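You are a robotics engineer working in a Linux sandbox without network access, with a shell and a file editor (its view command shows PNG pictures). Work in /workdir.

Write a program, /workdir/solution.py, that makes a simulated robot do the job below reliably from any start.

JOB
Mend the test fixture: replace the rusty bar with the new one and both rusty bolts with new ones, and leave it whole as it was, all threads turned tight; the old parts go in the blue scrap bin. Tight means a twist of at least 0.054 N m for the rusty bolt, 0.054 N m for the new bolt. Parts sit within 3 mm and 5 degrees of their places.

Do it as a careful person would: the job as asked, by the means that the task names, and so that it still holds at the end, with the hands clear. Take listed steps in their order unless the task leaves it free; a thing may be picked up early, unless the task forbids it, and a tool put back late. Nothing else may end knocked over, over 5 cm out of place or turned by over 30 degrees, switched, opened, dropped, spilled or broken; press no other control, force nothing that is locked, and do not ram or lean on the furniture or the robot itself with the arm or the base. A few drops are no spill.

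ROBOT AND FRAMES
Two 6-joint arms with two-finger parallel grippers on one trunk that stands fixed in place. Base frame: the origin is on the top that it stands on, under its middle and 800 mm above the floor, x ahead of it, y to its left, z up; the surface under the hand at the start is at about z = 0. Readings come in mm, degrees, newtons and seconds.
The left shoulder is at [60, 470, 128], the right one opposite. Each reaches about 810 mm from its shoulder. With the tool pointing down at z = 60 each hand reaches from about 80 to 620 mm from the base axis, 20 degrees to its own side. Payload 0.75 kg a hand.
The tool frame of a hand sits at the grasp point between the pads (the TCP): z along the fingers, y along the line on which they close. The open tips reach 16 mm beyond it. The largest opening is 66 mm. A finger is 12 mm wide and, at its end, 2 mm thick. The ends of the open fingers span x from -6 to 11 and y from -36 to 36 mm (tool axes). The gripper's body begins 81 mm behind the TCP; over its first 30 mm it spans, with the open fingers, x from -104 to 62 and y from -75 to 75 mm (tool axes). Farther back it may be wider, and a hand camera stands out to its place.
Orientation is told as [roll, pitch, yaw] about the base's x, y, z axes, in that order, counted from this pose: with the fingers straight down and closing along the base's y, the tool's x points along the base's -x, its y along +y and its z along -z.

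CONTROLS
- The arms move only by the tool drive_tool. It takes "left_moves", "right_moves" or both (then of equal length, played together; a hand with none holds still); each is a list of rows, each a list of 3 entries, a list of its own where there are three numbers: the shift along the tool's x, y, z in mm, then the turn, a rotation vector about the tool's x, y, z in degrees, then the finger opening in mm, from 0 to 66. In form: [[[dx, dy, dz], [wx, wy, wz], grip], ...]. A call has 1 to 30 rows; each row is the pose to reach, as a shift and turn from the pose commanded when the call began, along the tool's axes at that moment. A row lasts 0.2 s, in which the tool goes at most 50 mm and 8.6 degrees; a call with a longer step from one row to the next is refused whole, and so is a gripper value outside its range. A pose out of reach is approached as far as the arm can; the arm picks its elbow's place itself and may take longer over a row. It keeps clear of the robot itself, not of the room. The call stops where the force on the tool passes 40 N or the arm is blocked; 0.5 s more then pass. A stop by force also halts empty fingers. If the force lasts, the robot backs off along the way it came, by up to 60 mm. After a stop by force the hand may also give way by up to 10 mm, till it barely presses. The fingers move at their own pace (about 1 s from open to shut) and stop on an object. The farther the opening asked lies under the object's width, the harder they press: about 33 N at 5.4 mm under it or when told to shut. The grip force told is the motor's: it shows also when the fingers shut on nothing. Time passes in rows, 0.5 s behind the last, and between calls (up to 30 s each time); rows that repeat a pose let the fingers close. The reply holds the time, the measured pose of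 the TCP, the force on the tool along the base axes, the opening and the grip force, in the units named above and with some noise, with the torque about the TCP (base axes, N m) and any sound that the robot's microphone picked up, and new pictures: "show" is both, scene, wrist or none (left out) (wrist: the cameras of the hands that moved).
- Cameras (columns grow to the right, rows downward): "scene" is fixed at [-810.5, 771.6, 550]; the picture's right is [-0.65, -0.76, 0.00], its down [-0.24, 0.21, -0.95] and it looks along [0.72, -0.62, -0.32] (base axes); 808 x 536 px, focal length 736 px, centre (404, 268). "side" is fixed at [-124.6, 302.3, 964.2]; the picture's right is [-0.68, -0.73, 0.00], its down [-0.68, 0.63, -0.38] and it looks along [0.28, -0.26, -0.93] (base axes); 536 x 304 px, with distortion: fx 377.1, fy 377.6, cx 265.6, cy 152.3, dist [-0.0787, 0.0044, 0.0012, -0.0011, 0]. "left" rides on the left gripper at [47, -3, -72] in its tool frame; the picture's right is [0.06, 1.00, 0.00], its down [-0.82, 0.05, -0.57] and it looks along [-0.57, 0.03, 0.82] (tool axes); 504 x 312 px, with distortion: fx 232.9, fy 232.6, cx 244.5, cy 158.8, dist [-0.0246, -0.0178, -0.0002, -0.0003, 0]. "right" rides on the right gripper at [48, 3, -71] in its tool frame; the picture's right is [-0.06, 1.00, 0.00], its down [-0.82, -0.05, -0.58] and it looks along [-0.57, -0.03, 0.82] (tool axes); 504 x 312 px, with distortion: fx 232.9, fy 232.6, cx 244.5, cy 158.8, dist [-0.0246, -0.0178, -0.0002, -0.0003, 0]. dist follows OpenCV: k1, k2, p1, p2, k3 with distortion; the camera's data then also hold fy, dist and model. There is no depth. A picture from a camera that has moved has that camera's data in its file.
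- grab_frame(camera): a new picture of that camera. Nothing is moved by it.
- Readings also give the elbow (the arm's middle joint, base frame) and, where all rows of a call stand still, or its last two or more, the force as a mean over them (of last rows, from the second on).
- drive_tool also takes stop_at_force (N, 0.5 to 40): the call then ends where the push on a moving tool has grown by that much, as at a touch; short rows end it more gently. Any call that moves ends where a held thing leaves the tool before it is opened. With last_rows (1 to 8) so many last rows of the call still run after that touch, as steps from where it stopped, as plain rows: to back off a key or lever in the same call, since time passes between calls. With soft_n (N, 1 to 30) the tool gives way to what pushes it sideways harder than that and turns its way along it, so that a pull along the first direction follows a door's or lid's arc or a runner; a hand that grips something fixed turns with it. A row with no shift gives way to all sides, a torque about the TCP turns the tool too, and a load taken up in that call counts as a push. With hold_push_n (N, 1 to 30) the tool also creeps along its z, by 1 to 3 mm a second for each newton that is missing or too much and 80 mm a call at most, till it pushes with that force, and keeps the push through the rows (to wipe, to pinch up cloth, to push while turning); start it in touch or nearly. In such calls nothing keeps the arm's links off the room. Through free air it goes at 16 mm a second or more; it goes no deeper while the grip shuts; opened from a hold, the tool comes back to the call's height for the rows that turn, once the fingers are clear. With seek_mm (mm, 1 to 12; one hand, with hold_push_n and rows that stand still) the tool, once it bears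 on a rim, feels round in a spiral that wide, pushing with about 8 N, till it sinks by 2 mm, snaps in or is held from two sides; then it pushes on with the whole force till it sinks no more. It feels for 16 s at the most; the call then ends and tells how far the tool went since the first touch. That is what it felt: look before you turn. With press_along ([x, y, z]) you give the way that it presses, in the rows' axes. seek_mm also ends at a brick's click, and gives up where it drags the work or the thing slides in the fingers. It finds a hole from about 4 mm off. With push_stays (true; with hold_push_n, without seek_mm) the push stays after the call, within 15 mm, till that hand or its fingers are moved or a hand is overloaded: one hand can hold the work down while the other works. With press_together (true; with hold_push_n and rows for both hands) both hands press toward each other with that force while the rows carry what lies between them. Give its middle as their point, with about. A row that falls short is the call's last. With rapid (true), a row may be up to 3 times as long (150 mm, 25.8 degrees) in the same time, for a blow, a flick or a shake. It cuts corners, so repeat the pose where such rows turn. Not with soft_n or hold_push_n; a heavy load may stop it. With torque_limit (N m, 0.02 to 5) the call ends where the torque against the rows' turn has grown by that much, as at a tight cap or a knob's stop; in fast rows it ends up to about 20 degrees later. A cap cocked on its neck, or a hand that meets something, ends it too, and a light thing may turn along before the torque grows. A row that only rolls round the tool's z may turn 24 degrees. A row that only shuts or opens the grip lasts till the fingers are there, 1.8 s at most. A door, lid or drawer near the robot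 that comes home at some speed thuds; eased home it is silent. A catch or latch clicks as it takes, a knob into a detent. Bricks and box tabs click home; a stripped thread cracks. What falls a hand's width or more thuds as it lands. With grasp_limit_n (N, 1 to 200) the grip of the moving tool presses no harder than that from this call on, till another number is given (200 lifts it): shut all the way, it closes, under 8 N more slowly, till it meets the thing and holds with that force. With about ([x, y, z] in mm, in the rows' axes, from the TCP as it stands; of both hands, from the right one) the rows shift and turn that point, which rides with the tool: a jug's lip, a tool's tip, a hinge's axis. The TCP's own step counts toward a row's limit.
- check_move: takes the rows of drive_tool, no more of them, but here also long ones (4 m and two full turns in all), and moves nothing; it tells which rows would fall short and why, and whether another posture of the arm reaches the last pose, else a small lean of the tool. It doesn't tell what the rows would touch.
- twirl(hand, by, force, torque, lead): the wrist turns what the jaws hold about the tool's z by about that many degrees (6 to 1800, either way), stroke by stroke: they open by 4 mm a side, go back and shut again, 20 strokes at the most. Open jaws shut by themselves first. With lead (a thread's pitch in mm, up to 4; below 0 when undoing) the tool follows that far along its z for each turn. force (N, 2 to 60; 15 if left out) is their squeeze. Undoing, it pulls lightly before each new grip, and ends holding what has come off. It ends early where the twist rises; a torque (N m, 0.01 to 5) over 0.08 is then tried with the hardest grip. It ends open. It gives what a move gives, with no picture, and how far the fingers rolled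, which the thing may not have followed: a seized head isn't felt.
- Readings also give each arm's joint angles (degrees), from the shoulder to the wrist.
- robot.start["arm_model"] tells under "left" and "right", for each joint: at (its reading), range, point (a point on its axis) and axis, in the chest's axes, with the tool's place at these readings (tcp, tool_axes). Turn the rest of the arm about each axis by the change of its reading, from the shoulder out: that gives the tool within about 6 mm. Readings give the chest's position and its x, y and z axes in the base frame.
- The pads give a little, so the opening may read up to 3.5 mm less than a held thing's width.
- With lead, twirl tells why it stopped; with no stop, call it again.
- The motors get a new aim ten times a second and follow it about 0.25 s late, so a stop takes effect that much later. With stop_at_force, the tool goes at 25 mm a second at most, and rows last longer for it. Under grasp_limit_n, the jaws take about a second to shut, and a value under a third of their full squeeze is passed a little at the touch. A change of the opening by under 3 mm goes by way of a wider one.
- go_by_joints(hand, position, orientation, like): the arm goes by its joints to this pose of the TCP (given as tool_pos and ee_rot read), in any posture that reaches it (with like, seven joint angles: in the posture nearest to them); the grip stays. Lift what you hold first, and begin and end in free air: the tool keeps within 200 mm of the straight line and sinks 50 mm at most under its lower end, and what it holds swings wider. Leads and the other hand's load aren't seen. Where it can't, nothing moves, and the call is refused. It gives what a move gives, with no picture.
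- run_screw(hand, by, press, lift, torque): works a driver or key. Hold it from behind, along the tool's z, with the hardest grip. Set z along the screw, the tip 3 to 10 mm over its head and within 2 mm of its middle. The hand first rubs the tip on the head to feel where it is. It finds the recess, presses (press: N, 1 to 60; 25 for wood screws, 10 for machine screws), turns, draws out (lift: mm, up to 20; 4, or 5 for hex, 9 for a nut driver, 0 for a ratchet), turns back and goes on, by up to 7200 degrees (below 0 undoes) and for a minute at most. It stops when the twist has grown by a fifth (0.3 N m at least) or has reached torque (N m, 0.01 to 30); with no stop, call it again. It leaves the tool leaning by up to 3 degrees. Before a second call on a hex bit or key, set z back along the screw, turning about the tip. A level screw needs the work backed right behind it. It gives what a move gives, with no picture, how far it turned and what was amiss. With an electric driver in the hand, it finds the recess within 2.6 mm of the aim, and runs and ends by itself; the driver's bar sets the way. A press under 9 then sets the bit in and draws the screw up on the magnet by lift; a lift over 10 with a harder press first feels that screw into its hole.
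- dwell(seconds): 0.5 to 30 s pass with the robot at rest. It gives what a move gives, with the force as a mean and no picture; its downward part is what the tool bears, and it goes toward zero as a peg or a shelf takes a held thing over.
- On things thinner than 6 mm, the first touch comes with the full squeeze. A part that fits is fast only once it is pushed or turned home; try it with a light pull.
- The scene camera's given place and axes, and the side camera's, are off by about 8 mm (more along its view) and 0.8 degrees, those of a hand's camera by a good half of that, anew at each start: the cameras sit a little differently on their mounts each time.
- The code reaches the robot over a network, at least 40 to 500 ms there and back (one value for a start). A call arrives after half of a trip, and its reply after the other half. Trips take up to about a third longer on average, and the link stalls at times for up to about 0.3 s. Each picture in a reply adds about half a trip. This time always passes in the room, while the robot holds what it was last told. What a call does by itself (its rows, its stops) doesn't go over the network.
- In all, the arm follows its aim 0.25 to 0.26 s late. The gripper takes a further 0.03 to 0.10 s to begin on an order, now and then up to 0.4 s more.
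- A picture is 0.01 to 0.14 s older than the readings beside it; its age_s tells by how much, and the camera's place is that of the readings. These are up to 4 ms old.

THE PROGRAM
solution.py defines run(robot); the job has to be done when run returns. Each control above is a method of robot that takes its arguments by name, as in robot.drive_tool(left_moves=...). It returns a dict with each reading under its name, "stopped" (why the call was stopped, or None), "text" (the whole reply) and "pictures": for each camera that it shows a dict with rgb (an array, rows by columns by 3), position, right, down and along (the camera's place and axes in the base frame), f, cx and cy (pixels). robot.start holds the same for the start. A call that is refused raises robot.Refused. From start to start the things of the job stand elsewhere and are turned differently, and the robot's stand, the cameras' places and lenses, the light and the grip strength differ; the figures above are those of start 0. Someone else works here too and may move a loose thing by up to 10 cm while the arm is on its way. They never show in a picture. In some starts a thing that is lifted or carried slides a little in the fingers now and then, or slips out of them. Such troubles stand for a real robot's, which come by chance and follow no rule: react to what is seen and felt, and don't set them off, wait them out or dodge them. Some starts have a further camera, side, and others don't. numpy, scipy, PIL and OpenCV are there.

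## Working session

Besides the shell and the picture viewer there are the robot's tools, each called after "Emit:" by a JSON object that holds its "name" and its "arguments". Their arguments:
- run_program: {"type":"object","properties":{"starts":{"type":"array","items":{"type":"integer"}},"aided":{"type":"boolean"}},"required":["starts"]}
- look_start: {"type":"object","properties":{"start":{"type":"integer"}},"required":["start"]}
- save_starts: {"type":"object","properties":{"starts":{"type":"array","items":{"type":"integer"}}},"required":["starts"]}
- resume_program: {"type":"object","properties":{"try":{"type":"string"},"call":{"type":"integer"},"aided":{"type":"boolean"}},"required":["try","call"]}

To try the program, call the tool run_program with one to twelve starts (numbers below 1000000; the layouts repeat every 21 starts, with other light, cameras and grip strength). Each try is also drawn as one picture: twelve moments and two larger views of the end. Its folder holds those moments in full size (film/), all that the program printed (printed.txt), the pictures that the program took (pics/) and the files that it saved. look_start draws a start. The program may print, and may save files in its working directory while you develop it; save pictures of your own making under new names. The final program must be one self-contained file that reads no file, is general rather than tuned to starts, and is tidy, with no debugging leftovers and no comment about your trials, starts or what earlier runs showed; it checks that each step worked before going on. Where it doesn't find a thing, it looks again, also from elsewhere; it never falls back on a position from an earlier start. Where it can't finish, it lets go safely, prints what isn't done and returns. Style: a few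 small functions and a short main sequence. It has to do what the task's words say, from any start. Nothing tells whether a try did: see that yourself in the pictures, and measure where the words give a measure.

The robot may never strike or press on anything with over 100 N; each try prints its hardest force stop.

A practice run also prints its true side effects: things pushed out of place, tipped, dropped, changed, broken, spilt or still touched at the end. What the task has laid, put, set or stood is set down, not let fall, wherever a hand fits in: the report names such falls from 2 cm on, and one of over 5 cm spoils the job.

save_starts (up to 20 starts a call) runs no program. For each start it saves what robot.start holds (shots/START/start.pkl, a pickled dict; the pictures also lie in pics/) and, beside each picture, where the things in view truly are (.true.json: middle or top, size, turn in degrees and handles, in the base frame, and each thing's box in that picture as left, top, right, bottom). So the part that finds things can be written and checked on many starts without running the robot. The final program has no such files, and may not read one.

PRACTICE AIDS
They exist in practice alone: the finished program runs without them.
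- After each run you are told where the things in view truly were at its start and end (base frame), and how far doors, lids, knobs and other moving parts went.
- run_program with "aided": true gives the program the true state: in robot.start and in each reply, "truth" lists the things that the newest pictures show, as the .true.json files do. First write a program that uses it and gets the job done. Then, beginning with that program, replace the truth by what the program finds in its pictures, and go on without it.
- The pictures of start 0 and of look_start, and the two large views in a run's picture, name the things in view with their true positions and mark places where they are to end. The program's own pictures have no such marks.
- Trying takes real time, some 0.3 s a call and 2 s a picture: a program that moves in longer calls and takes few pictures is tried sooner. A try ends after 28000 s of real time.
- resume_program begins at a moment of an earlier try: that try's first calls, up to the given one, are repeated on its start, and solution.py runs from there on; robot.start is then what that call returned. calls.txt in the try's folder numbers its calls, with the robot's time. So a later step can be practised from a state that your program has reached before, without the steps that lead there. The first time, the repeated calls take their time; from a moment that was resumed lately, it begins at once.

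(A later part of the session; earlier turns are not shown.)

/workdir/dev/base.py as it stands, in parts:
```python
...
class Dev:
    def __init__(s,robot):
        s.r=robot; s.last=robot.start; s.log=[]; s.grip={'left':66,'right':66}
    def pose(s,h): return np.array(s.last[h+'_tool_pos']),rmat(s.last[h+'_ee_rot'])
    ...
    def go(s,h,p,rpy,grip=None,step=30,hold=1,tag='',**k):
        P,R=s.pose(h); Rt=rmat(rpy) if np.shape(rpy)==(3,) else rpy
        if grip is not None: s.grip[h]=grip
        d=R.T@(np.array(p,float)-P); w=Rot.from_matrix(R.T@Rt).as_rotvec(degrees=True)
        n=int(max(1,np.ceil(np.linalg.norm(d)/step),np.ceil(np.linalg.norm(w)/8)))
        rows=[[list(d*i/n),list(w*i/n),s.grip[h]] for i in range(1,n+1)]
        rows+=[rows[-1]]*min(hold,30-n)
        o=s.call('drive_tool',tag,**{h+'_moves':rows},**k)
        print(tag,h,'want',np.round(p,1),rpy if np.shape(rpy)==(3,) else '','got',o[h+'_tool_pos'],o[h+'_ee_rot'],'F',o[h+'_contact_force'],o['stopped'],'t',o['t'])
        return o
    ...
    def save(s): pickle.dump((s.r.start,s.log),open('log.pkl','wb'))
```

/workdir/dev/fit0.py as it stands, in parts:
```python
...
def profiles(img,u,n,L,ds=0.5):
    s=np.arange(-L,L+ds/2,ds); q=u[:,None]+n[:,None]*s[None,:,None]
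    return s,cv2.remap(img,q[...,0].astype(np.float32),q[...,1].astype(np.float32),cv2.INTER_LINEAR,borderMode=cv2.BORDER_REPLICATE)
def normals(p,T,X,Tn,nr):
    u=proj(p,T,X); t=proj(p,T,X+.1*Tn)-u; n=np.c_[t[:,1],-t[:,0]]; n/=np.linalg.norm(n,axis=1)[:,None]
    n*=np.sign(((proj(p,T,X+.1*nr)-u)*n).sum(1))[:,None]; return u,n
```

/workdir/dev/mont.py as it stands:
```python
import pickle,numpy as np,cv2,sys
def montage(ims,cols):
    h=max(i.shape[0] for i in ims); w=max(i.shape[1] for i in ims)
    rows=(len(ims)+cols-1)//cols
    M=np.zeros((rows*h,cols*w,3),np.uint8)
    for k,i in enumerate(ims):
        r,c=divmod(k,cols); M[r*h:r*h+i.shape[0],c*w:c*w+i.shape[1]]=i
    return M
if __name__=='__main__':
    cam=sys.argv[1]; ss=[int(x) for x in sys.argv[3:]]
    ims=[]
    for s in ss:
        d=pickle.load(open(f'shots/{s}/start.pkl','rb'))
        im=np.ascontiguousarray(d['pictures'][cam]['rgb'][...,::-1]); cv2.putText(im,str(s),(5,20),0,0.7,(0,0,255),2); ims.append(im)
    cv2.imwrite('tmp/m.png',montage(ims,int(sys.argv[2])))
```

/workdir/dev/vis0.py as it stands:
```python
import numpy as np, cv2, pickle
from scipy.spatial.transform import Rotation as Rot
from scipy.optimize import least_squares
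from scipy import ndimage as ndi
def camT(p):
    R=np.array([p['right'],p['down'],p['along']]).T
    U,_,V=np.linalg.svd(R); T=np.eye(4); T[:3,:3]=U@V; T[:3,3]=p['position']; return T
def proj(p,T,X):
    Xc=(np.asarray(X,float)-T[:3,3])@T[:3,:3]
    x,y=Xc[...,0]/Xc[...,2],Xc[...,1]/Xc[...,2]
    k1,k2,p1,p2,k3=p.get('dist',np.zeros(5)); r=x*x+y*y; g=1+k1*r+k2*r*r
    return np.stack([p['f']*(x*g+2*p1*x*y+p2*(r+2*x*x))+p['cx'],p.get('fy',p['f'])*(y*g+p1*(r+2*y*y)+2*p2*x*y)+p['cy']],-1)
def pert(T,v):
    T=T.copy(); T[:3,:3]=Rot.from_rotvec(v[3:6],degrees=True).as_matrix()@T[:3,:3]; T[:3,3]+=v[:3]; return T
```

View /workdir/tmp/m.png

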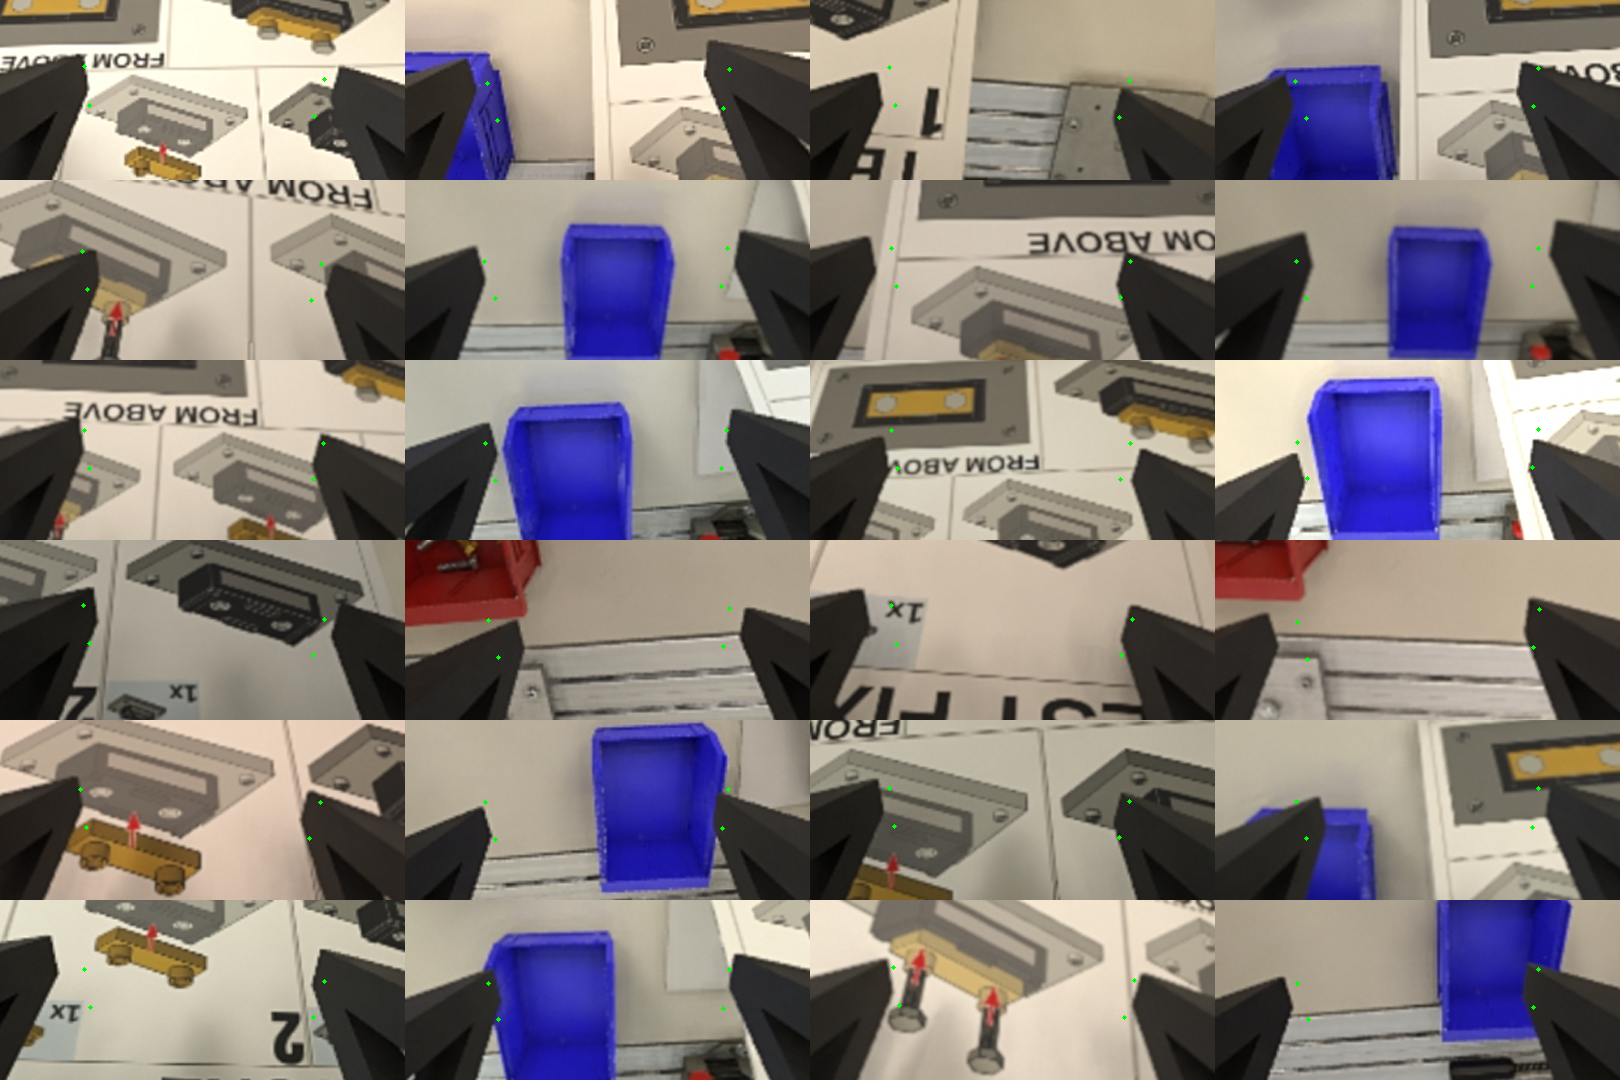

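```bash
cd /workdir; sed -i "s/^        print(tag,h,'want'/        if s.verbose: print(tag,h,'want'/; s/s.r=robot; s.last/s.verbose=False; s.r=robot; s.last/" dev/base.py; cat > dev/e2.py <<'E'
def run(robot):
    D=Dev(robot); th=robot.start['truth']
    get=lambda n:[t for t in th if t['name']==n and 'centre' in t]
    y=get('test fixture')[0]['centre'][1] if get('test fixture') else get('rusty bar')[0]['centre'][1]
    try:
        D.go('right',[250,-380,230],[0,0,0]); D.go('left',[200,380,260],[0,0,0])
        D.go('right',[250,-380,150],[0,25,0])
        for g in (66,45,25,10): D.go('right',[250,-380,150],[0,25,0],grip=g,hold=6,show='wrist',tag='finger')
        D.go('right',[200,-300,220],[0,0,60],grip=66,show='wrist',tag='bin')
        for b in get('blue scrap bin'):
            c=b['centre']; D.go('right',[c[0]+20,c[1]+10,200],[0,0,0],show='wrist',tag='bin'); D.go('right',[c[0]+10,c[1]+10,130],[0,0,45],show='wrist',tag='bin')
        D.go('right',[120,y-70,200],[0,0,90],show='wrist',tag='fix')
        for p,r in [([120,y-35,125],[0,0,90]),([130,y-30,135],[0,0,135]),([100,y-30,135],[0,0,45]),([95,y,135],[0,0,0]),([100,y+25,135],[0,0,-45]),([120,y+35,135],[0,0,-85]),([120,y-10,135],[0,0,90]),([140,y-35,140],[20,0,90]),([120,y-10,135],[0,-20,90])]:
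            D.go('right',p,r,show='wrist',tag='fix')
        D.go('right',[230,-380,230],[0,0,30])
        D.go('left',[190,330,150],[0,25,0])
        for g in (66,45,25,10): D.go('left',[190,330,150],[0,25,0],grip=g,hold=6,show='wrist',tag='finger')
        D.go('left',[120,300,230],[0,0,-90],grip=66,show='wrist',tag='survey')
        D.go('left',[120,180,230],[0,0,-90],show='wrist',tag='survey')
        D.go('left',[120,y+90,190],[0,-15,-90],show='wrist',tag='fix')
        for p,r in [([120,y+45,130],[0,-15,-90]),([120,y+45,130],[0,-30,-90]),([125,y+50,135],[0,-10,-120]),([105,y+50,135],[0,-10,-50])]:
            D.go('left',p,r,show='wrist',tag='fix')
        for b in get('new bolt')+get('new bar'):
            c=np.array(b['centre']); az=np.degrees(np.arctan2(c[1]-470,c[0]-60))
            if c[1]<-60: continue
            D.go('left',[c[0],c[1]+15,150],[0,0,az],show='wrist',tag=b['name'])
            D.go('left',[c[0],c[1],c[2]+65],[0,0,az],show='wrist',tag=b['name'])
            D.go('left',[c[0],c[1],c[2]+75],[0,0,az+60],show='wrist',tag=b['name'])
            D.go('left',[c[0],c[1]+15,150],[0,0,az])
    finally: D.save()
E
cat dev/base.py dev/e2.py > solution.py
```

```text
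(no output)
```

Emit:
{"name": "run_program", "arguments": {"starts": [0,2,3,4,6,13], "aided": true}}

```text
start 0: the program ran to its end; ended at 101 s after 45 calls; force stops 0; side effects: none; picture: runs/005_start0/film.png
truly, at the start (base frame, mm): new bar middle [176.0, 276.0, 13.0], turned -154.0 degrees; new bolt middle [202.0, 59.0, 20.0], turned 3.0 degrees; new bolt middle [45.0, 290.0, 20.0], turned 25.0 degrees; rusty bar middle [120.0, -20.0, 63.0], turned -90.0 degrees; rusty bolt middle [120.0, 8.0, 63.0], turned -90.0 degrees; rusty bolt middle [120.0, -48.0, 63.0], turned -90.0 degrees; blue scrap bin top [55.0, -216.0, 3.0], turned -123.0 degrees; fixture leaflet middle [364.0, 201.0, 133.0], turned -86.0 degrees; test fixture middle [120.0, -20.0, 27.0], turned -90.0 degrees; vise release button middle [515.0, -23.0, 48.0], slid to -0.0 (shut 0.0, open 6.0); parts bin middle [432.0, -161.0, 38.0], turned -92.0 degrees; vise jaw middle [564.0, 46.0, 33.0], slid to 61.6 (shut 0.0, open 97.0); test block middle [563.0, 91.0, 43.0], turned -90.0 degrees; vise handle middle [564.0, -136.0, 47.0], turned to 0.0 degrees (shut 0.0, open 360.0); blue scrap bin middle [55.0, -216.0, 38.0], turned -123.0 degrees; spares board middle [37.0, 173.0, 12.0], turned -88.0 degrees
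truly, at the end (base frame, mm): new bar middle [176.0, 276.0, 13.0], turned -154.0 degrees; new bolt middle [202.0, 59.0, 20.0], turned 3.0 degrees; new bolt middle [45.0, 290.0, 20.0], turned 25.0 degrees; rusty bar middle [120.0, -20.0, 63.0], turned -90.0 degrees; rusty bolt middle [120.0, 8.0, 63.0], turned -90.0 degrees; rusty bolt middle [120.0, -48.0, 63.0], turned -90.0 degrees; blue scrap bin top [55.0, -216.0, 3.0], turned -123.0 degrees; fixture leaflet middle [364.0, 201.0, 133.0], turned -86.0 degrees; spares board middle [37.0, 173.0, 12.0], turned -88.0 degrees; blue scrap bin middle [55.0, -216.0, 38.0], turned -123.0 degrees; test fixture middle [120.0, -20.0, 27.0], turned -90.0 degrees; parts bin middle [365.0, -640.0, 38.0], turned -90.0 degrees; parts bin middle [432.0, -161.0, 38.0], turned -92.0 degrees; medium bolt middle [383.0, -634.0, 7.0], turned -124.0 degrees; test block middle [245.0, 640.0, 34.0], turned -102.0 degrees; pin rack middle [222.0, -685.0, 11.0], turned -90.0 degrees
truly, parts that move: vise release button slides from 0 (shut) to 6 (open) mm: -0 at the start, -0 to -0 on the way, -0 at the end; vise jaw slides from 0 (shut) to 97 (open) mm: 61.6 at the start, 61.6 to 61.6 on the way, 61.6 at the end; vise handle turns from 0 (shut) to 360 (open) degrees: 0 at the start, 0 to 0 on the way, 0 at the end

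start 2: the program ran to its end; ended at 92 s after 41 calls; force stops 0; side effects: none; picture: runs/005_start2/film.png
truly, at the start (base frame, mm): new bar middle [84.0, 161.0, 21.0], turned -178.0 degrees; new bolt middle [214.0, 214.0, 20.0], turned -151.0 degrees; new bolt middle [224.0, -138.0, 20.0], turned 163.0 degrees; rusty bar middle [120.0, -70.0, 63.0], turned -90.0 degrees; rusty bolt middle [120.0, -42.0, 63.0], turned -90.0 degrees; rusty bolt middle [120.0, -98.0, 63.0], turned -90.0 degrees; blue scrap bin top [57.0, -293.0, 3.0], turned -104.0 degrees; fixture leaflet middle [377.0, 142.0, 133.0], turned -94.0 degrees; long bolt middle [555.0, 24.0, 89.0], turned -90.0 degrees; vise release button middle [515.0, -73.0, 48.0], slid to -0.0 (shut 0.0, open 6.0); test block middle [563.0, 41.0, 43.0], turned -90.0 degrees; vise jaw middle [564.0, -4.0, 33.0], slid to 61.6 (shut 0.0, open 97.0); spares board middle [130.0, 112.0, 12.0], turned -101.0 degrees; parts bin middle [432.0, -211.0, 38.0], turned -92.0 degrees; test fixture middle [120.0, -70.0, 27.0], turned -90.0 degrees; blue scrap bin middle [57.0, -293.0, 38.0], turned -104.0 degrees
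truly, at the end (base frame, mm): new bar middle [84.0, 161.0, 21.0], turned -178.0 degrees; new bolt middle [214.0, 214.0, 20.0], turned -151.0 degrees; new bolt middle [224.0, -138.0, 20.0], turned 163.0 degrees; rusty bar middle [120.0, -70.0, 63.0], turned -90.0 degrees; rusty bolt middle [120.0, -42.0, 63.0], turned -90.0 degrees; rusty bolt middle [120.0, -98.0, 63.0], turned -90.0 degrees; blue scrap bin top [57.0, -293.0, 3.0], turned -104.0 degrees; spares board middle [130.0, 112.0, 12.0], turned -101.0 degrees; blue scrap bin middle [57.0, -293.0, 38.0], turned -104.0 degrees; test fixture middle [120.0, -70.0, 27.0], turned -90.0 degrees; fixture leaflet middle [377.0, 142.0, 133.0], turned -94.0 degrees; parts bin middle [432.0, -211.0, 38.0], turned -92.0 degrees; parts bin middle [364.0, -690.0, 38.0], turned -90.0 degrees; pin rack middle [222.0, -735.0, 11.0], turned -90.0 degrees; vise handle middle [564.0, -186.0, 47.0], turned to 0.0 degrees (shut 0.0, open 360.0)
truly, parts that move: vise release button slides from 0 (shut) to 6 (open) mm: -0 at the start, -0 to -0 on the way, -0 at the end; vise jaw slides from 0 (shut) to 97 (open) mm: 61.6 at the start, 61.6 to 61.6 on the way, 61.6 at the end; vise handle turns from 0 (shut) to 360 (open) degrees: 0 at the start, 0 to 0 on the way, 0 at the end; bench scale tare button slides from 0 (shut) to 2 (open) mm: -0 at the start, -0 to -0 on the way, -0 at the end

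start 3: the program ran to its end; ended at 107 s after 45 calls; force stops 0; side effects: none; picture: runs/005_start3/film.png
truly, at the start (base frame, mm): new bar middle [23.0, 158.0, 18.0], turned 123.0 degrees; new bolt middle [158.0, 40.0, 20.0], turned 27.0 degrees; new bolt middle [96.0, 141.0, 28.0], turned 178.0 degrees; rusty bar middle [120.0, -70.0, 63.0], turned -90.0 degrees; rusty bolt middle [120.0, -42.0, 63.0], turned -90.0 degrees; rusty bolt middle [120.0, -98.0, 63.0], turned -90.0 degrees; blue scrap bin top [49.0, -290.0, 3.0], turned -95.0 degrees; fixture leaflet middle [333.0, 180.0, 133.0], turned -84.0 degrees; test fixture middle [120.0, -70.0, 27.0], turned -90.0 degrees; spares board middle [100.0, 130.0, 12.0], turned -90.0 degrees; long bolt middle [555.0, 24.0, 89.0], turned -90.0 degrees; vise release button middle [515.0, -73.0, 48.0], slid to -0.0 (shut 0.0, open 6.0); test block middle [563.0, 41.0, 43.0], turned -90.0 degrees; vise jaw middle [564.0, -4.0, 33.0], slid to 61.6 (shut 0.0, open 97.0); parts bin middle [432.0, -211.0, 38.0], turned -92.0 degrees; blue scrap bin middle [49.0, -290.0, 38.0], turned -95.0 degrees
truly, at the end (base frame, mm): new bar middle [23.0, 158.0, 18.0], turned 123.0 degrees; new bolt middle [158.0, 40.0, 20.0], turned 27.0 degrees; new bolt middle [96.0, 141.0, 28.0], turned 178.0 degrees; rusty bar middle [120.0, -70.0, 63.0], turned -90.0 degrees; rusty bolt middle [120.0, -42.0, 63.0], turned -90.0 degrees; rusty bolt middle [120.0, -98.0, 63.0], turned -90.0 degrees; blue scrap bin top [49.0, -290.0, 3.0], turned -95.0 degrees; spares board middle [100.0, 130.0, 12.0], turned -90.0 degrees; blue scrap bin middle [49.0, -290.0, 38.0], turned -95.0 degrees; test fixture middle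 [120.0, -70.0, 27.0], turned -90.0 degrees; fixture leaflet middle [337.0, 181.0, 133.0], turned -85.0 degrees; parts bin middle [432.0, -211.0, 38.0], turned -92.0 degrees; parts bin middle [364.0, -690.0, 38.0], turned -90.0 degrees; pin rack middle [222.0, -735.0, 11.0], turned -90.0 degrees; vise handle middle [564.0, -186.0, 47.0], turned to 0.0 degrees (shut 0.0, open 360.0)
truly, parts that move: vise release button slides from 0 (shut) to 6 (open) mm: -0 at the start, -0 to -0 on the way, -0 at the end; vise jaw slides from 0 (shut) to 97 (open) mm: 61.6 at the start, 61.6 to 61.6 on the way, 61.6 at the end; vise handle turns from 0 (shut) to 360 (open) degrees: 0 at the start, 0 to 0 on the way, 0 at the end; bench scale tare button slides from 0 (shut) to 2 (open) mm: -0 at the start, -0 to -0 on the way, -0 at the end

start 4: the program ran to its end; ended at 103 s after 45 calls; force stops 0; side effects: none; picture: runs/005_start4/film.png
truly, at the start (base frame, mm): new bar middle [152.0, 207.0, 18.0], turned -29.0 degrees; new bolt middle [58.0, 251.0, 20.0], turned -58.0 degrees; new bolt middle [128.0, 55.0, 20.0], turned -34.0 degrees; rusty bar middle [120.0, -70.0, 63.0], turned -90.0 degrees; rusty bolt middle [120.0, -42.0, 63.0], turned -90.0 degrees; rusty bolt middle [120.0, -98.0, 63.0], turned -90.0 degrees; blue scrap bin top [138.0, -263.0, 3.0], turned -114.0 degrees; fixture leaflet middle [350.0, 126.0, 133.0], turned -87.0 degrees; parts bin middle [432.0, -211.0, 38.0], turned -92.0 degrees; blue scrap bin middle [138.0, -262.0, 38.0], turned -114.0 degrees; spares board middle [100.0, 130.0, 12.0], turned -90.0 degrees; test fixture middle [120.0, -70.0, 27.0], turned -90.0 degrees; vise release button middle [515.0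, -73.0, 48.0], slid to -0.0 (shut 0.0, open 6.0); vise handle middle [564.0, -186.0, 47.0], turned to 0.0 degrees (shut 0.0, open 360.0); test block middle [563.0, 41.0, 43.0], turned -90.0 degrees; vise jaw middle [564.0, -4.0, 33.0], slid to 61.6 (shut 0.0, open 97.0)
truly, at the end (base frame, mm): new bar middle [152.0, 207.0, 18.0], turned -29.0 degrees; new bolt middle [58.0, 251.0, 20.0], turned -58.0 degrees; new bolt middle [128.0, 55.0, 20.0], turned -34.0 degrees; rusty bar middle [120.0, -70.0, 63.0], turned -90.0 degrees; rusty bolt middle [120.0, -42.0, 63.0], turned -90.0 degrees; rusty bolt middle [120.0, -98.0, 63.0], turned -90.0 degrees; blue scrap bin top [138.0, -263.0, 3.0], turned -114.0 degrees; spares board middle [100.0, 130.0, 12.0], turned -90.0 degrees; fixture leaflet middle [350.0, 126.0, 133.0], turned -87.0 degrees; blue scrap bin middle [138.0, -262.0, 38.0], turned -114.0 degrees; test fixture middle [120.0, -70.0, 27.0], turned -90.0 degrees; parts bin middle [432.0, -211.0, 38.0], turned -92.0 degrees; test block middle [245.0, 590.0, 34.0], turned -102.0 degrees; parts bin middle [364.0, -690.0, 38.0], turned -90.0 degrees; pin rack middle [222.0, -735.0, 11.0], turned -90.0 degrees; vise handle middle [564.0, -186.0, 47.0], turned to 0.0 degrees (shut 0.0, open 360.0)
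truly, parts that move: vise release button slides from 0 (shut) to 6 (open) mm: -0 at the start, -0 to -0 on the way, -0 at the end; vise handle turns from 0 (shut) to 360 (open) degrees: 0 at the start, 0 to 0 on the way, 0 at the end; vise jaw slides from 0 (shut) to 97 (open) mm: 61.6 at the start, 61.6 to 61.6 on the way, 61.6 at the end; bench scale tare button slides from 0 (shut) to 2 (open) mm: -0 at the start, -0 to -0 on the way, -0 at the end

start 6: the program ran to its end; ended at 93 s after 43 calls; force stops 0; side effects: none; picture: runs/005_start6/film.png
truly, at the start (base frame, mm): new bar middle [-6.0, 274.0, 18.0], turned -27.0 degrees; new bolt middle [180.0, 226.0, 20.0], turned 170.0 degrees; new bolt middle [202.0, 326.0, 20.0], turned 34.0 degrees; rusty bar middle [120.0, 30.0, 63.0], turned -90.0 degrees; rusty bolt middle [120.0, 58.0, 63.0], turned -90.0 degrees; rusty bolt middle [120.0, 2.0, 63.0], turned -90.0 degrees; blue scrap bin top [146.0, -138.0, 3.0], turned -100.0 degrees; parts bin middle [365.0, -590.0, 38.0], turned -90.0 degrees; medium bolt middle [383.0, -558.0, 7.0], turned -112.0 degrees; fixture leaflet middle [331.0, 280.0, 133.0], turned -90.0 degrees; short bolt middle [371.0, -580.0, 14.0], turned -139.0 degrees; short bolt middle [375.0, -578.0, 8.0], turned -123.0 degrees; medium bolt middle [383.0, -584.0, 7.0], turned -124.0 degrees; medium bolt middle [352.0, -576.0, 8.0], turned -8.0 degrees; pin rack middle [222.0, -635.0, 11.0], turned -90.0 degrees; short bolt middle [390.0, 692.0, 70.0], turned -82.0 degrees
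truly, at the end (base frame, mm): new bar middle [-6.0, 274.0, 18.0], turned -27.0 degrees; new bolt middle [180.0, 226.0, 20.0], turned 170.0 degrees; new bolt middle [202.0, 326.0, 20.0], turned 34.0 degrees; rusty bar middle [120.0, 30.0, 63.0], turned -90.0 degrees; rusty bolt middle [120.0, 58.0, 63.0], turned -90.0 degrees; rusty bolt middle [120.0, 2.0, 63.0], turned -90.0 degrees; blue scrap bin top [146.0, -138.0, 3.0], turned -100.0 degrees; spares board middle [72.0, 233.0, 12.0], turned -102.0 degrees; test fixture middle [120.0, 30.0, 27.0], turned -90.0 degrees; medium bolt middle [383.0, -558.0, 7.0], turned -112.0 degrees; parts bin middle [365.0, -590.0, 38.0], turned -90.0 degrees; medium bolt middle [352.0, -576.0, 8.0], turned -8.0 degrees; short bolt middle [371.0, -580.0, 14.0], turned -139.0 degrees; fixture leaflet middle [331.0, 280.0, 133.0], turned -90.0 degrees; blue scrap bin middle [145.0, -138.0, 38.0], turned -100.0 degrees; short bolt middle [375.0, -578.0, 8.0], turned -123.0 degrees
truly, parts that move: vise release button slides from 0 (shut) to 6 (open) mm: -0 at the start, -0 to -0 on the way, -0 at the end

start 13: the program ran to its end; ended at 103 s after 43 calls; force stops 0; side effects: none; picture: runs/005_start13/film.png
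truly, at the start (base frame, mm): new bar middle [65.0, 230.0, 21.0], turned -107.0 degrees; new bolt middle [227.0, 104.0, 20.0], turned 27.0 degrees; new bolt middle [136.0, 310.0, 7.0], turned 34.0 degrees; rusty bar middle [120.0, 30.0, 63.0], turned -90.0 degrees; rusty bolt middle [120.0, 58.0, 63.0], turned -90.0 degrees; rusty bolt middle [120.0, 2.0, 63.0], turned -90.0 degrees; blue scrap bin top [121.0, -134.0, 3.0], turned -96.0 degrees; parts bin middle [365.0, -590.0, 38.0], turned -90.0 degrees; medium bolt middle [383.0, -558.0, 7.0], turned -112.0 degrees; short bolt middle [371.0, -580.0, 14.0], turned -139.0 degrees; short bolt middle [375.0, -578.0, 8.0], turned -123.0 degrees; medium bolt middle [352.0, -576.0, 8.0], turned -8.0 degrees; medium bolt middle [383.0, -584.0, 7.0], turned -124.0 degrees; pin rack middle [222.0, -635.0, 11.0], turned -90.0 degrees; fixture leaflet middle [377.0, 244.0, 133.0], turned -89.0 degrees; short bolt middle [390.0, 692.0, 70.0], turned -82.0 degrees
truly, at the end (base frame, mm): new bar middle [65.0, 230.0, 21.0], turned -107.0 degrees; new bolt middle [227.0, 104.0, 20.0], turned 27.0 degrees; new bolt middle [136.0, 310.0, 7.0], turned 34.0 degrees; rusty bar middle [120.0, 30.0, 63.0], turned -90.0 degrees; rusty bolt middle [120.0, 58.0, 63.0], turned -90.0 degrees; rusty bolt middle [120.0, 2.0, 63.0], turned -90.0 degrees; blue scrap bin top [121.0, -134.0, 3.0], turned -96.0 degrees; spares board middle [96.0, 221.0, 12.0], turned -107.0 degrees; test fixture middle [120.0, 30.0, 27.0], turned -90.0 degrees; fixture leaflet middle [377.0, 244.0, 133.0], turned -89.0 degrees; medium bolt middle [383.0, -558.0, 7.0], turned -112.0 degrees; parts bin middle [365.0, -590.0, 38.0], turned -90.0 degrees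; medium bolt middle [352.0, -576.0, 8.0], turned -8.0 degrees; short bolt middle [371.0, -580.0, 14.0], turned -139.0 degrees; short bolt middle [375.0, -578.0, 8.0], turned -123.0 degrees; pin rack middle [222.0, -635.0, 11.0], turned -90.0 degrees
truly, parts that move: vise release button slides from 0 (shut) to 6 (open) mm: -0 at the start, -0 to -0 on the way, -0 at the end
```

```bash
cd /workdir; cat > dev/sel.py <<'E'
import sys,pickle,cv2,numpy as np
sys.path.insert(0,'dev')
from mont import montage
def load(run):
    st,log=pickle.load(open(f'runs/{run}/log.pkl','rb')); out=[]
    for n,t,k,o in log:
        for h in('left','right'):
            if h in (o.get('pictures') or {}): out.append((t,h,o['pictures'][h],o))
    return st,out
if __name__=='__main__':
    ims=[]
    for a in sys.argv[2:]:
        run,tag,idx=a.split(':'); L=[x for x in load(run)[1] if x[0]==tag]
        for i in (idx.split(',') if idx else range(len(L))):
            im=np.ascontiguousarray(L[int(i)][2]['rgb'][...,::-1]); cv2.putText(im,f'{run[4:]} {tag} {i}',(5,305),0,0.5,(0,0,255),1); ims.append(im)
    cv2.imwrite('tmp/m.png',montage(ims,int(sys.argv[1])))
E
python3 dev/sel.py 3 005_start13:survey: "005_start13:new bolt:1,3,4,5" "005_start3:new bolt:1,4" "005_start4:new bar:1,2" 005_start3:bin:1,2 005_start3:survey:0 005_start6:survey:0 005_start4:fix:11
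```

```text
(no output)
```

View /workdir/tmp/m.png

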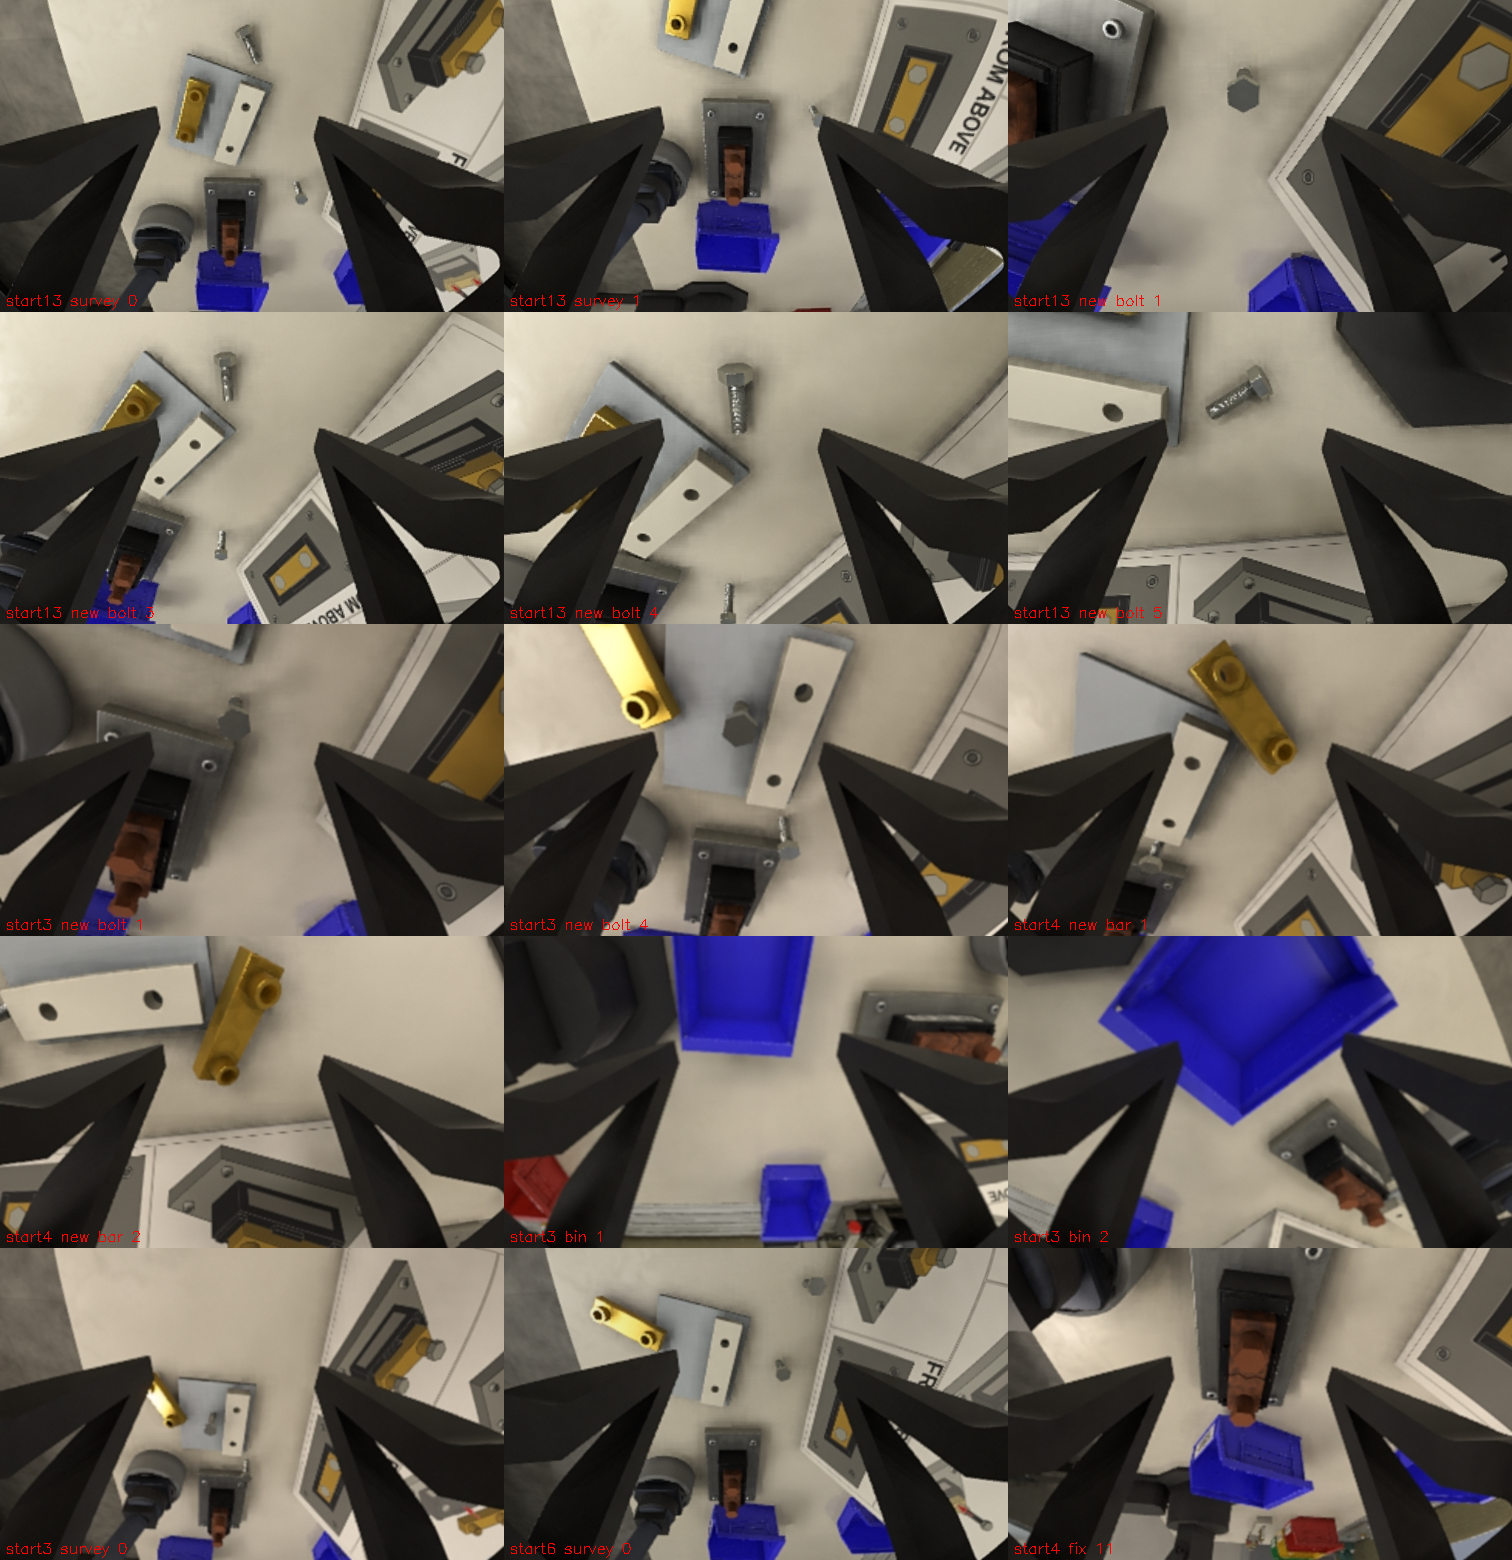

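```bash
cd /workdir; mkdir -p src; cat > src/a_geom.py <<'E'
import cv2
import numpy as np
from scipy import ndimage
from scipy.optimize import least_squares
from scipy.spatial import ConvexHull
from scipy.spatial.transform import Rotation

# ---------------------------------------------------------------- poses

UP = np.array([0.0, 0.0, 1.0])
DOWN_POSE = np.diag([-1.0, 1.0, -1.0])
inv, norm = np.linalg.inv, np.linalg.norm


def unit(v):
    return v / norm(v, axis=-1, keepdims=True)


def rot(vector):
    """Rotation matrix of a rotation vector in degrees."""
    return cv2.Rodrigues(np.radians(np.array(vector, float)))[0]


def rotvec(R):
    return Rotation.from_matrix(R[:3, :3]).as_rotvec(degrees=True)


def pose(p=(0, 0, 0), R=np.eye(3)):
    T = np.eye(4)
    T[:3, :3], T[:3, 3] = R, p
    return T


def flat(x, y, z, yaw):
    return pose((x, y, z), rot((0, 0, yaw)))


def nudge(T, v):
    """T shifted by v[:3] and turned in place by v[3:], both in its parent's axes."""
    return pose(T[:3, 3] + v[:3], rot(v[3:6]) @ T[:3, :3])


def gap(A, B):
    """The nudge that takes B to A."""
    return np.r_[A[:3, 3] - B[:3, 3], rotvec(A[:3, :3] @ B[:3, :3].T)]


def apply(T, X):
    return np.asarray(X, float) @ T[:3, :3].T + T[:3, 3]


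def heading(v):
    return np.degrees(np.arctan2(v[1], v[0]))


def wrap(angle, period=360):
    return (angle + period / 2) % period - period / 2


def angle_between(a, b):
    return np.degrees(np.arccos(np.clip(unit(a) @ unit(b), -1, 1)))


# ---------------------------------------------------------------- shapes

class Solid:
    """A convex piece of a thing; its kind tells how its outline looks."""

    def __init__(self, points, kind):
        self.points, self.kind = np.asarray(points, float), kind
        hull = ConvexHull(self.points)
        self.faces, self.middle = hull.equations, self.points.mean(0)
        self.planes = np.unique(hull.equations.round(6), axis=0)
        face, corner = np.nonzero(hull.neighbors > np.arange(len(self.faces))[:, None])
        self.sides = np.c_[face, hull.neighbors[face, corner]]
        self.ends = self.points[np.c_[hull.simplices[face, (corner + 1) % 3],
                                      hull.simplices[face, (corner + 2) % 3]]]

    def moved(self, T, kind=None):
        return Solid(apply(T, self.points), kind or self.kind)

    def hit(self, eye, rays):
        """How far along each ray the piece is met; inf where it is missed."""
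        slope = rays @ self.planes[:, :3].T
        t = -(self.planes[:, :3] @ eye + self.planes[:, 3]) / np.where(slope == 0, 1e-12, slope)
        near, far = np.where(slope < 0, t, 0).max(1), np.where(slope >= 0, t, np.inf).min(1)
        return np.where(near < far, near, np.inf)

    def rim(self, eye, step):
        """Points on the outline seen from eye, each with its way along and its way out."""
        front = self.faces[:, :3] @ eye + self.faces[:, 3] > 0
        a, b = self.ends[front[self.sides[:, 0]] != front[self.sides[:, 1]]].transpose(1, 0, 2)
        count = np.maximum(1, np.round(norm(np.cross(b - a, unit(a - eye)), axis=1) / step)).astype(int)
        edge = np.repeat(np.arange(len(a)), count)
        share = (np.arange(len(edge)) - (np.cumsum(count) - count)[edge] + 0.5) / count[edge]
        X, along = a[edge] + (b - a)[edge] * share[:, None], unit(b - a)[edge]
        out = unit(np.cross(along, X - eye))
        return X, along, out * np.sign(((X - self.middle) * out).sum(1))[:, None]

    def depth(self, X):
        """How deep each point lies inside; below zero it is outside."""
        return -(X @ self.planes[:, :3].T + self.planes[:, 3]).max(-1)


def block(half_x, half_y, z0, z1, kind, x=0, y=0):
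    return Solid([(x + a, y + b, z) for a in (-half_x, half_x) for b in (-half_y, half_y)
                  for z in (z0, z1)], kind)


def post(radius, z0, z1, kind, x=0, y=0, sides=16):
    a = np.arange(sides) * 2 * np.pi / sides
    return Solid([(x + radius * c, y + radius * s, z) for c, s in zip(np.cos(a), np.sin(a))
                  for z in (z0, z1)], kind)
E
cat > dev/lib.py <<'E'
import pickle,json,sys,glob,time
for f in ['a_geom']: exec(open(f'/workdir/src/{f}.py').read())
sys.path.insert(0,'/workdir/dev')
from mont import montage
from sel import load
from vis0 import proj,camT
np.set_printoptions(suppress=True,linewidth=170,precision=2)
def toolT(o,h): return pose(o[h+'_tool_pos'],Rotation.from_euler('xyz',o[h+'_ee_rot'],degrees=True).as_matrix()@DOWN_POSE)
E
cat > dev/t4.py <<'E'
from lib import *
from fit0 import profiles,normals
data={}
for s in (0,2,3,4,6,13):
    st,L=load(f'005_start{s}')
    for t,h,p,o in L:
        if t=='finger' and o[h+'_opening']>20: data.setdefault((s,h),[]).append((p,o[h+'_opening'],inv(toolT(o,h))@camT(p)))
for s in range(40):
    d=pickle.load(open(f'shots/{s}/start.pkl','rb'))
    for h in('left','right'): data.setdefault((s,h),[]).append((d['pictures'][h],d[h+'_opening'],inv(toolT(d,h))@camT(d['pictures'][h])))
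for h in('left','right'):
    Ms=np.array([v[2] for k in data if k[1]==h for v in data[k]]); print(h,Ms.mean(0).round(4)[:3].tolist(),Ms[:,:3,3].std(0))
NOM={h:np.mean([v[2] for k in data if k[1]==h for v in data[k]],0) for h in('left','right')}
g=np.array([[14,16,-10],[6.5,2,16],[-4,0,16],[-14,1,-30.]])
def model(g,o):
    X=[];Tn=[];N=[]
    for sg in(-1,1):
        Q=g+[0,o/2,0]; Q=Q*[1,sg,1]
        for i,(n,a,b) in enumerate([(16,0.05,.93),(8,.15,.85),(30,0.04,.95)]):
            t=np.linspace(a,b,n)[:,None]; X.append(Q[i]+(Q[i+1]-Q[i])*t); Tn.append(np.tile(unit(Q[i+1]-Q[i]),(n,1))); N.append(np.tile([[1,0,1],[0,-sg,1],[-.3,-sg,0]][i],(n,1)))
    return np.concatenate(X),np.concatenate(Tn),np.concatenate(N)
def meas(p,M,o,L):
    X,Tn,N=model(g,o); u,n=normals(p,M,X,Tn,N); s,pr=profiles(p['rgb'].astype(np.float32),u,n,L+1); f=pr.max(-1)
    gr=f[:,4:]-f[:,:-4]; s=s[2:-2]; sc=gr*(f[:,:-4]<110)*np.exp(-.5*(s/L)**2); k=sc.argmax(1).clip(1,len(s)-2); i=np.arange(len(k))
    a,b,c=gr[i,k-1],gr[i,k],gr[i,k+1]; off=s[k]+.5*np.clip(.5*(a-c)/np.minimum(a-2*b+c,-1e-6),-1,1)
    return u+n*off[:,None],n,(b>25)&(u[:,1]<308)
V={}
W=1/np.array([4,4,4,.5,.5,.5])
def fitone(k,spans):
    for L in spans:
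        m=[meas(p,nudge(NOM[k[1]],V[k]),o,L) for p,o,_ in data[k]]
        r=least_squares(lambda v:np.r_[np.concatenate([((proj(p,nudge(NOM[k[1]],v),model(g,o)[0])-q)*n).sum(1)[ok] for (p,o,_),(q,n,ok) in zip(data[k],m)]),v*W*.5],V[k],loss='soft_l1',f_scale=L/8); V[k]=r.x
    return m,r
for k in data:
    p,o,_=data[k][0]; X,Tn,N=model(g,o); u,n=normals(p,NOM[k[1]],X,Tn,N); im=cv2.GaussianBlur(np.minimum(p['rgb'].max(-1),130).astype(np.float32),(0,0),2); gx,gy=cv2.Sobel(im,cv2.CV_32F,1,0),cv2.Sobel(im,cv2.CV_32F,0,1)
    best=[]
    for side in(slice(0,54),slice(54,108)):
        b=(-1e9,)
        for dx in range(-30,31,1):
            for dy in range(-30,31,2):
                x=(u[side,0]+dx).astype(int);y=(u[side,1]+dy).astype(int).clip(0,311); sc=(gx[y,x]*n[side,0]+gy[y,x]*n[side,1]).sum()
                if sc>b[0]: b=(sc,dx,dy)
        best.append(np.tile(b[1:],(54,1)))
    V[k]=least_squares(lambda v:np.r_[(proj(p,nudge(NOM[k[1]],v),X)-u-np.concatenate(best)).ravel()*.2,v*W],np.zeros(6)).x
    fitone(k,(8,5,3))
for it in range(6):
    H=np.zeros((12,12));b=np.zeros(12); med=[]
    for k in data:
        m,r=fitone(k,(3,))
        def f(z):
            return np.r_[np.concatenate([((proj(p,nudge(NOM[k[1]],z[12:]),model(z[:12].reshape(4,3),o)[0])-q)*n).sum(1)[ok] for (p,o,_),(q,n,ok) in zip(data[k],m)]),z[12:]*W*.5]
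        z=np.r_[g.ravel(),V[k]]; r0=f(z); J=np.array([(f(z+1e-3*e)-r0)/1e-3 for e in np.eye(18)]).T; w=1/np.sqrt(1+(r0/.4)**2); w[-6:]=1; med.append(np.median(abs(r0)))
        A=J.T@(J*w[:,None]); c=J.T@(w*r0); S=A[:12,12:]@inv(A[12:,12:]); H+=A[:12,:12]-S@A[12:,:12]; b+=c[:12]-S@c[12:]
    H+=np.diag([.01,.01,1e4,.01,.01,.01,.01,.01,.01,.01,.01,1e4]); g=g-np.linalg.solve(H,b).reshape(4,3); print(g.ravel(),np.median(med),np.max(med))
for k in data: fitone(k,(3,))
A=np.array(list(V.values())); print('mean',A.mean(0),'std',A.std(0)); print(np.c_[A[:12],np.linalg.norm(A[:12,:3],axis=1)])
ims=[]
for k in [(0,'left'),(3,'right')]:
  for p,o,_ in data[k][:3]:
    im=cv2.resize(np.ascontiguousarray(p['rgb'][70:,110:380,::-1]),None,fx=2,fy=2,interpolation=cv2.INTER_CUBIC)
    for u in proj(p,nudge(NOM[k[1]],V[k]),model(g,o)[0]): cv2.circle(im,tuple(int(a) for a in (u-[110,70]+.5)*2),1,(0,255,0),-1)
    ims.append(im)
cv2.imwrite('tmp/m.png',montage(ims,3)); pickle.dump((g,NOM,V),open('tmp/finger.pkl','wb'))
E
time python3 dev/t4.py
```

```text
left [[0.0598, -0.8168, -0.5738, 47.5474], [0.9982, 0.0488, 0.0346, -2.7845], [-0.0002, -0.5748, 0.8183, -71.4603]] [0.46 0.45 0.22]
right [[-0.0598, -0.8167, -0.574, 47.3207], [0.9982, -0.049, -0.0343, 2.8692], [-0.0002, -0.575, 0.8182, -70.6108]] [0.29 0.26 0.2 ]
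[ 14.71  13.37 -10.     8.97   2.4   16.14  -1.61   0.32  16.6  -15.54   3.05 -30.  ] 0.3770285604051984 1.0663822410552097
[ 14.93  11.81 -10.    10.23   2.42  12.35   0.13  -0.22  13.93 -16.     3.95 -30.  ] 0.0899509660841943 0.5045532639219303
[ 14.75  13.02 -10.     9.6    2.53  14.87  -0.28  -0.2   16.34 -17.55   4.56 -30.  ] 0.18373174129510983 0.3649822854993637
[ 14.67  12.8  -10.     9.02   1.27  17.42  -0.42  -0.14  16.99 -17.68   4.63 -30.  ] 0.24397989900123396 0.45789082293328076
[ 14.4   12.72 -10.     9.07   0.53  17.08  -0.59  -0.11  15.84 -17.46   4.57 -30.  ] 0.20044469866381914 0.34167619383057574
[ 14.4   12.97 -10.     9.16   0.36  17.25  -0.64  -0.11  16.06 -17.61   4.61 -30.  ] 0.16625185938705891 0.2689228771059231
mean [-0.02  0.49 -0.47  0.07  0.01  0.2 ] std [4.25 4.06 4.95 0.75 0.35 1.75]
[[-2.83  3.91 -4.63 -0.9   0.04  0.39  6.69]
 [-3.32 -1.93  3.45 -0.13  0.48  0.59  5.16]
 [-4.05 -0.4   4.96 -0.02  0.24  0.19  6.42]
 [ 3.87 -4.    0.17 -0.01 -0.07 -0.38  5.57]
 [-4.12 -3.72 -0.85  0.22 -0.16 -0.39  5.61]
 [-1.38  2.98  3.58 -0.42  0.18 -0.4   4.86]
 [-0.61 -1.09 -3.01  0.03 -0.2  -0.1   3.26]
 [ 1.39 -1.16 -0.26 -0.66 -0.3  -0.85  1.83]
 [ 6.31 -5.86 -5.71  0.44 -0.17  0.26 10.33]
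 [-2.7  -3.94 -0.06  0.04  0.08 -0.31  4.77]
 [-3.71  0.12 -1.63 -0.18 -0.4   0.11  4.05]
 [ 0.69  2.17 -0.73 -0.36 -0.37 -0.24  2.4 ]]
real	0m23.002s
user	0m22.477s
sys	0m0.405s
```

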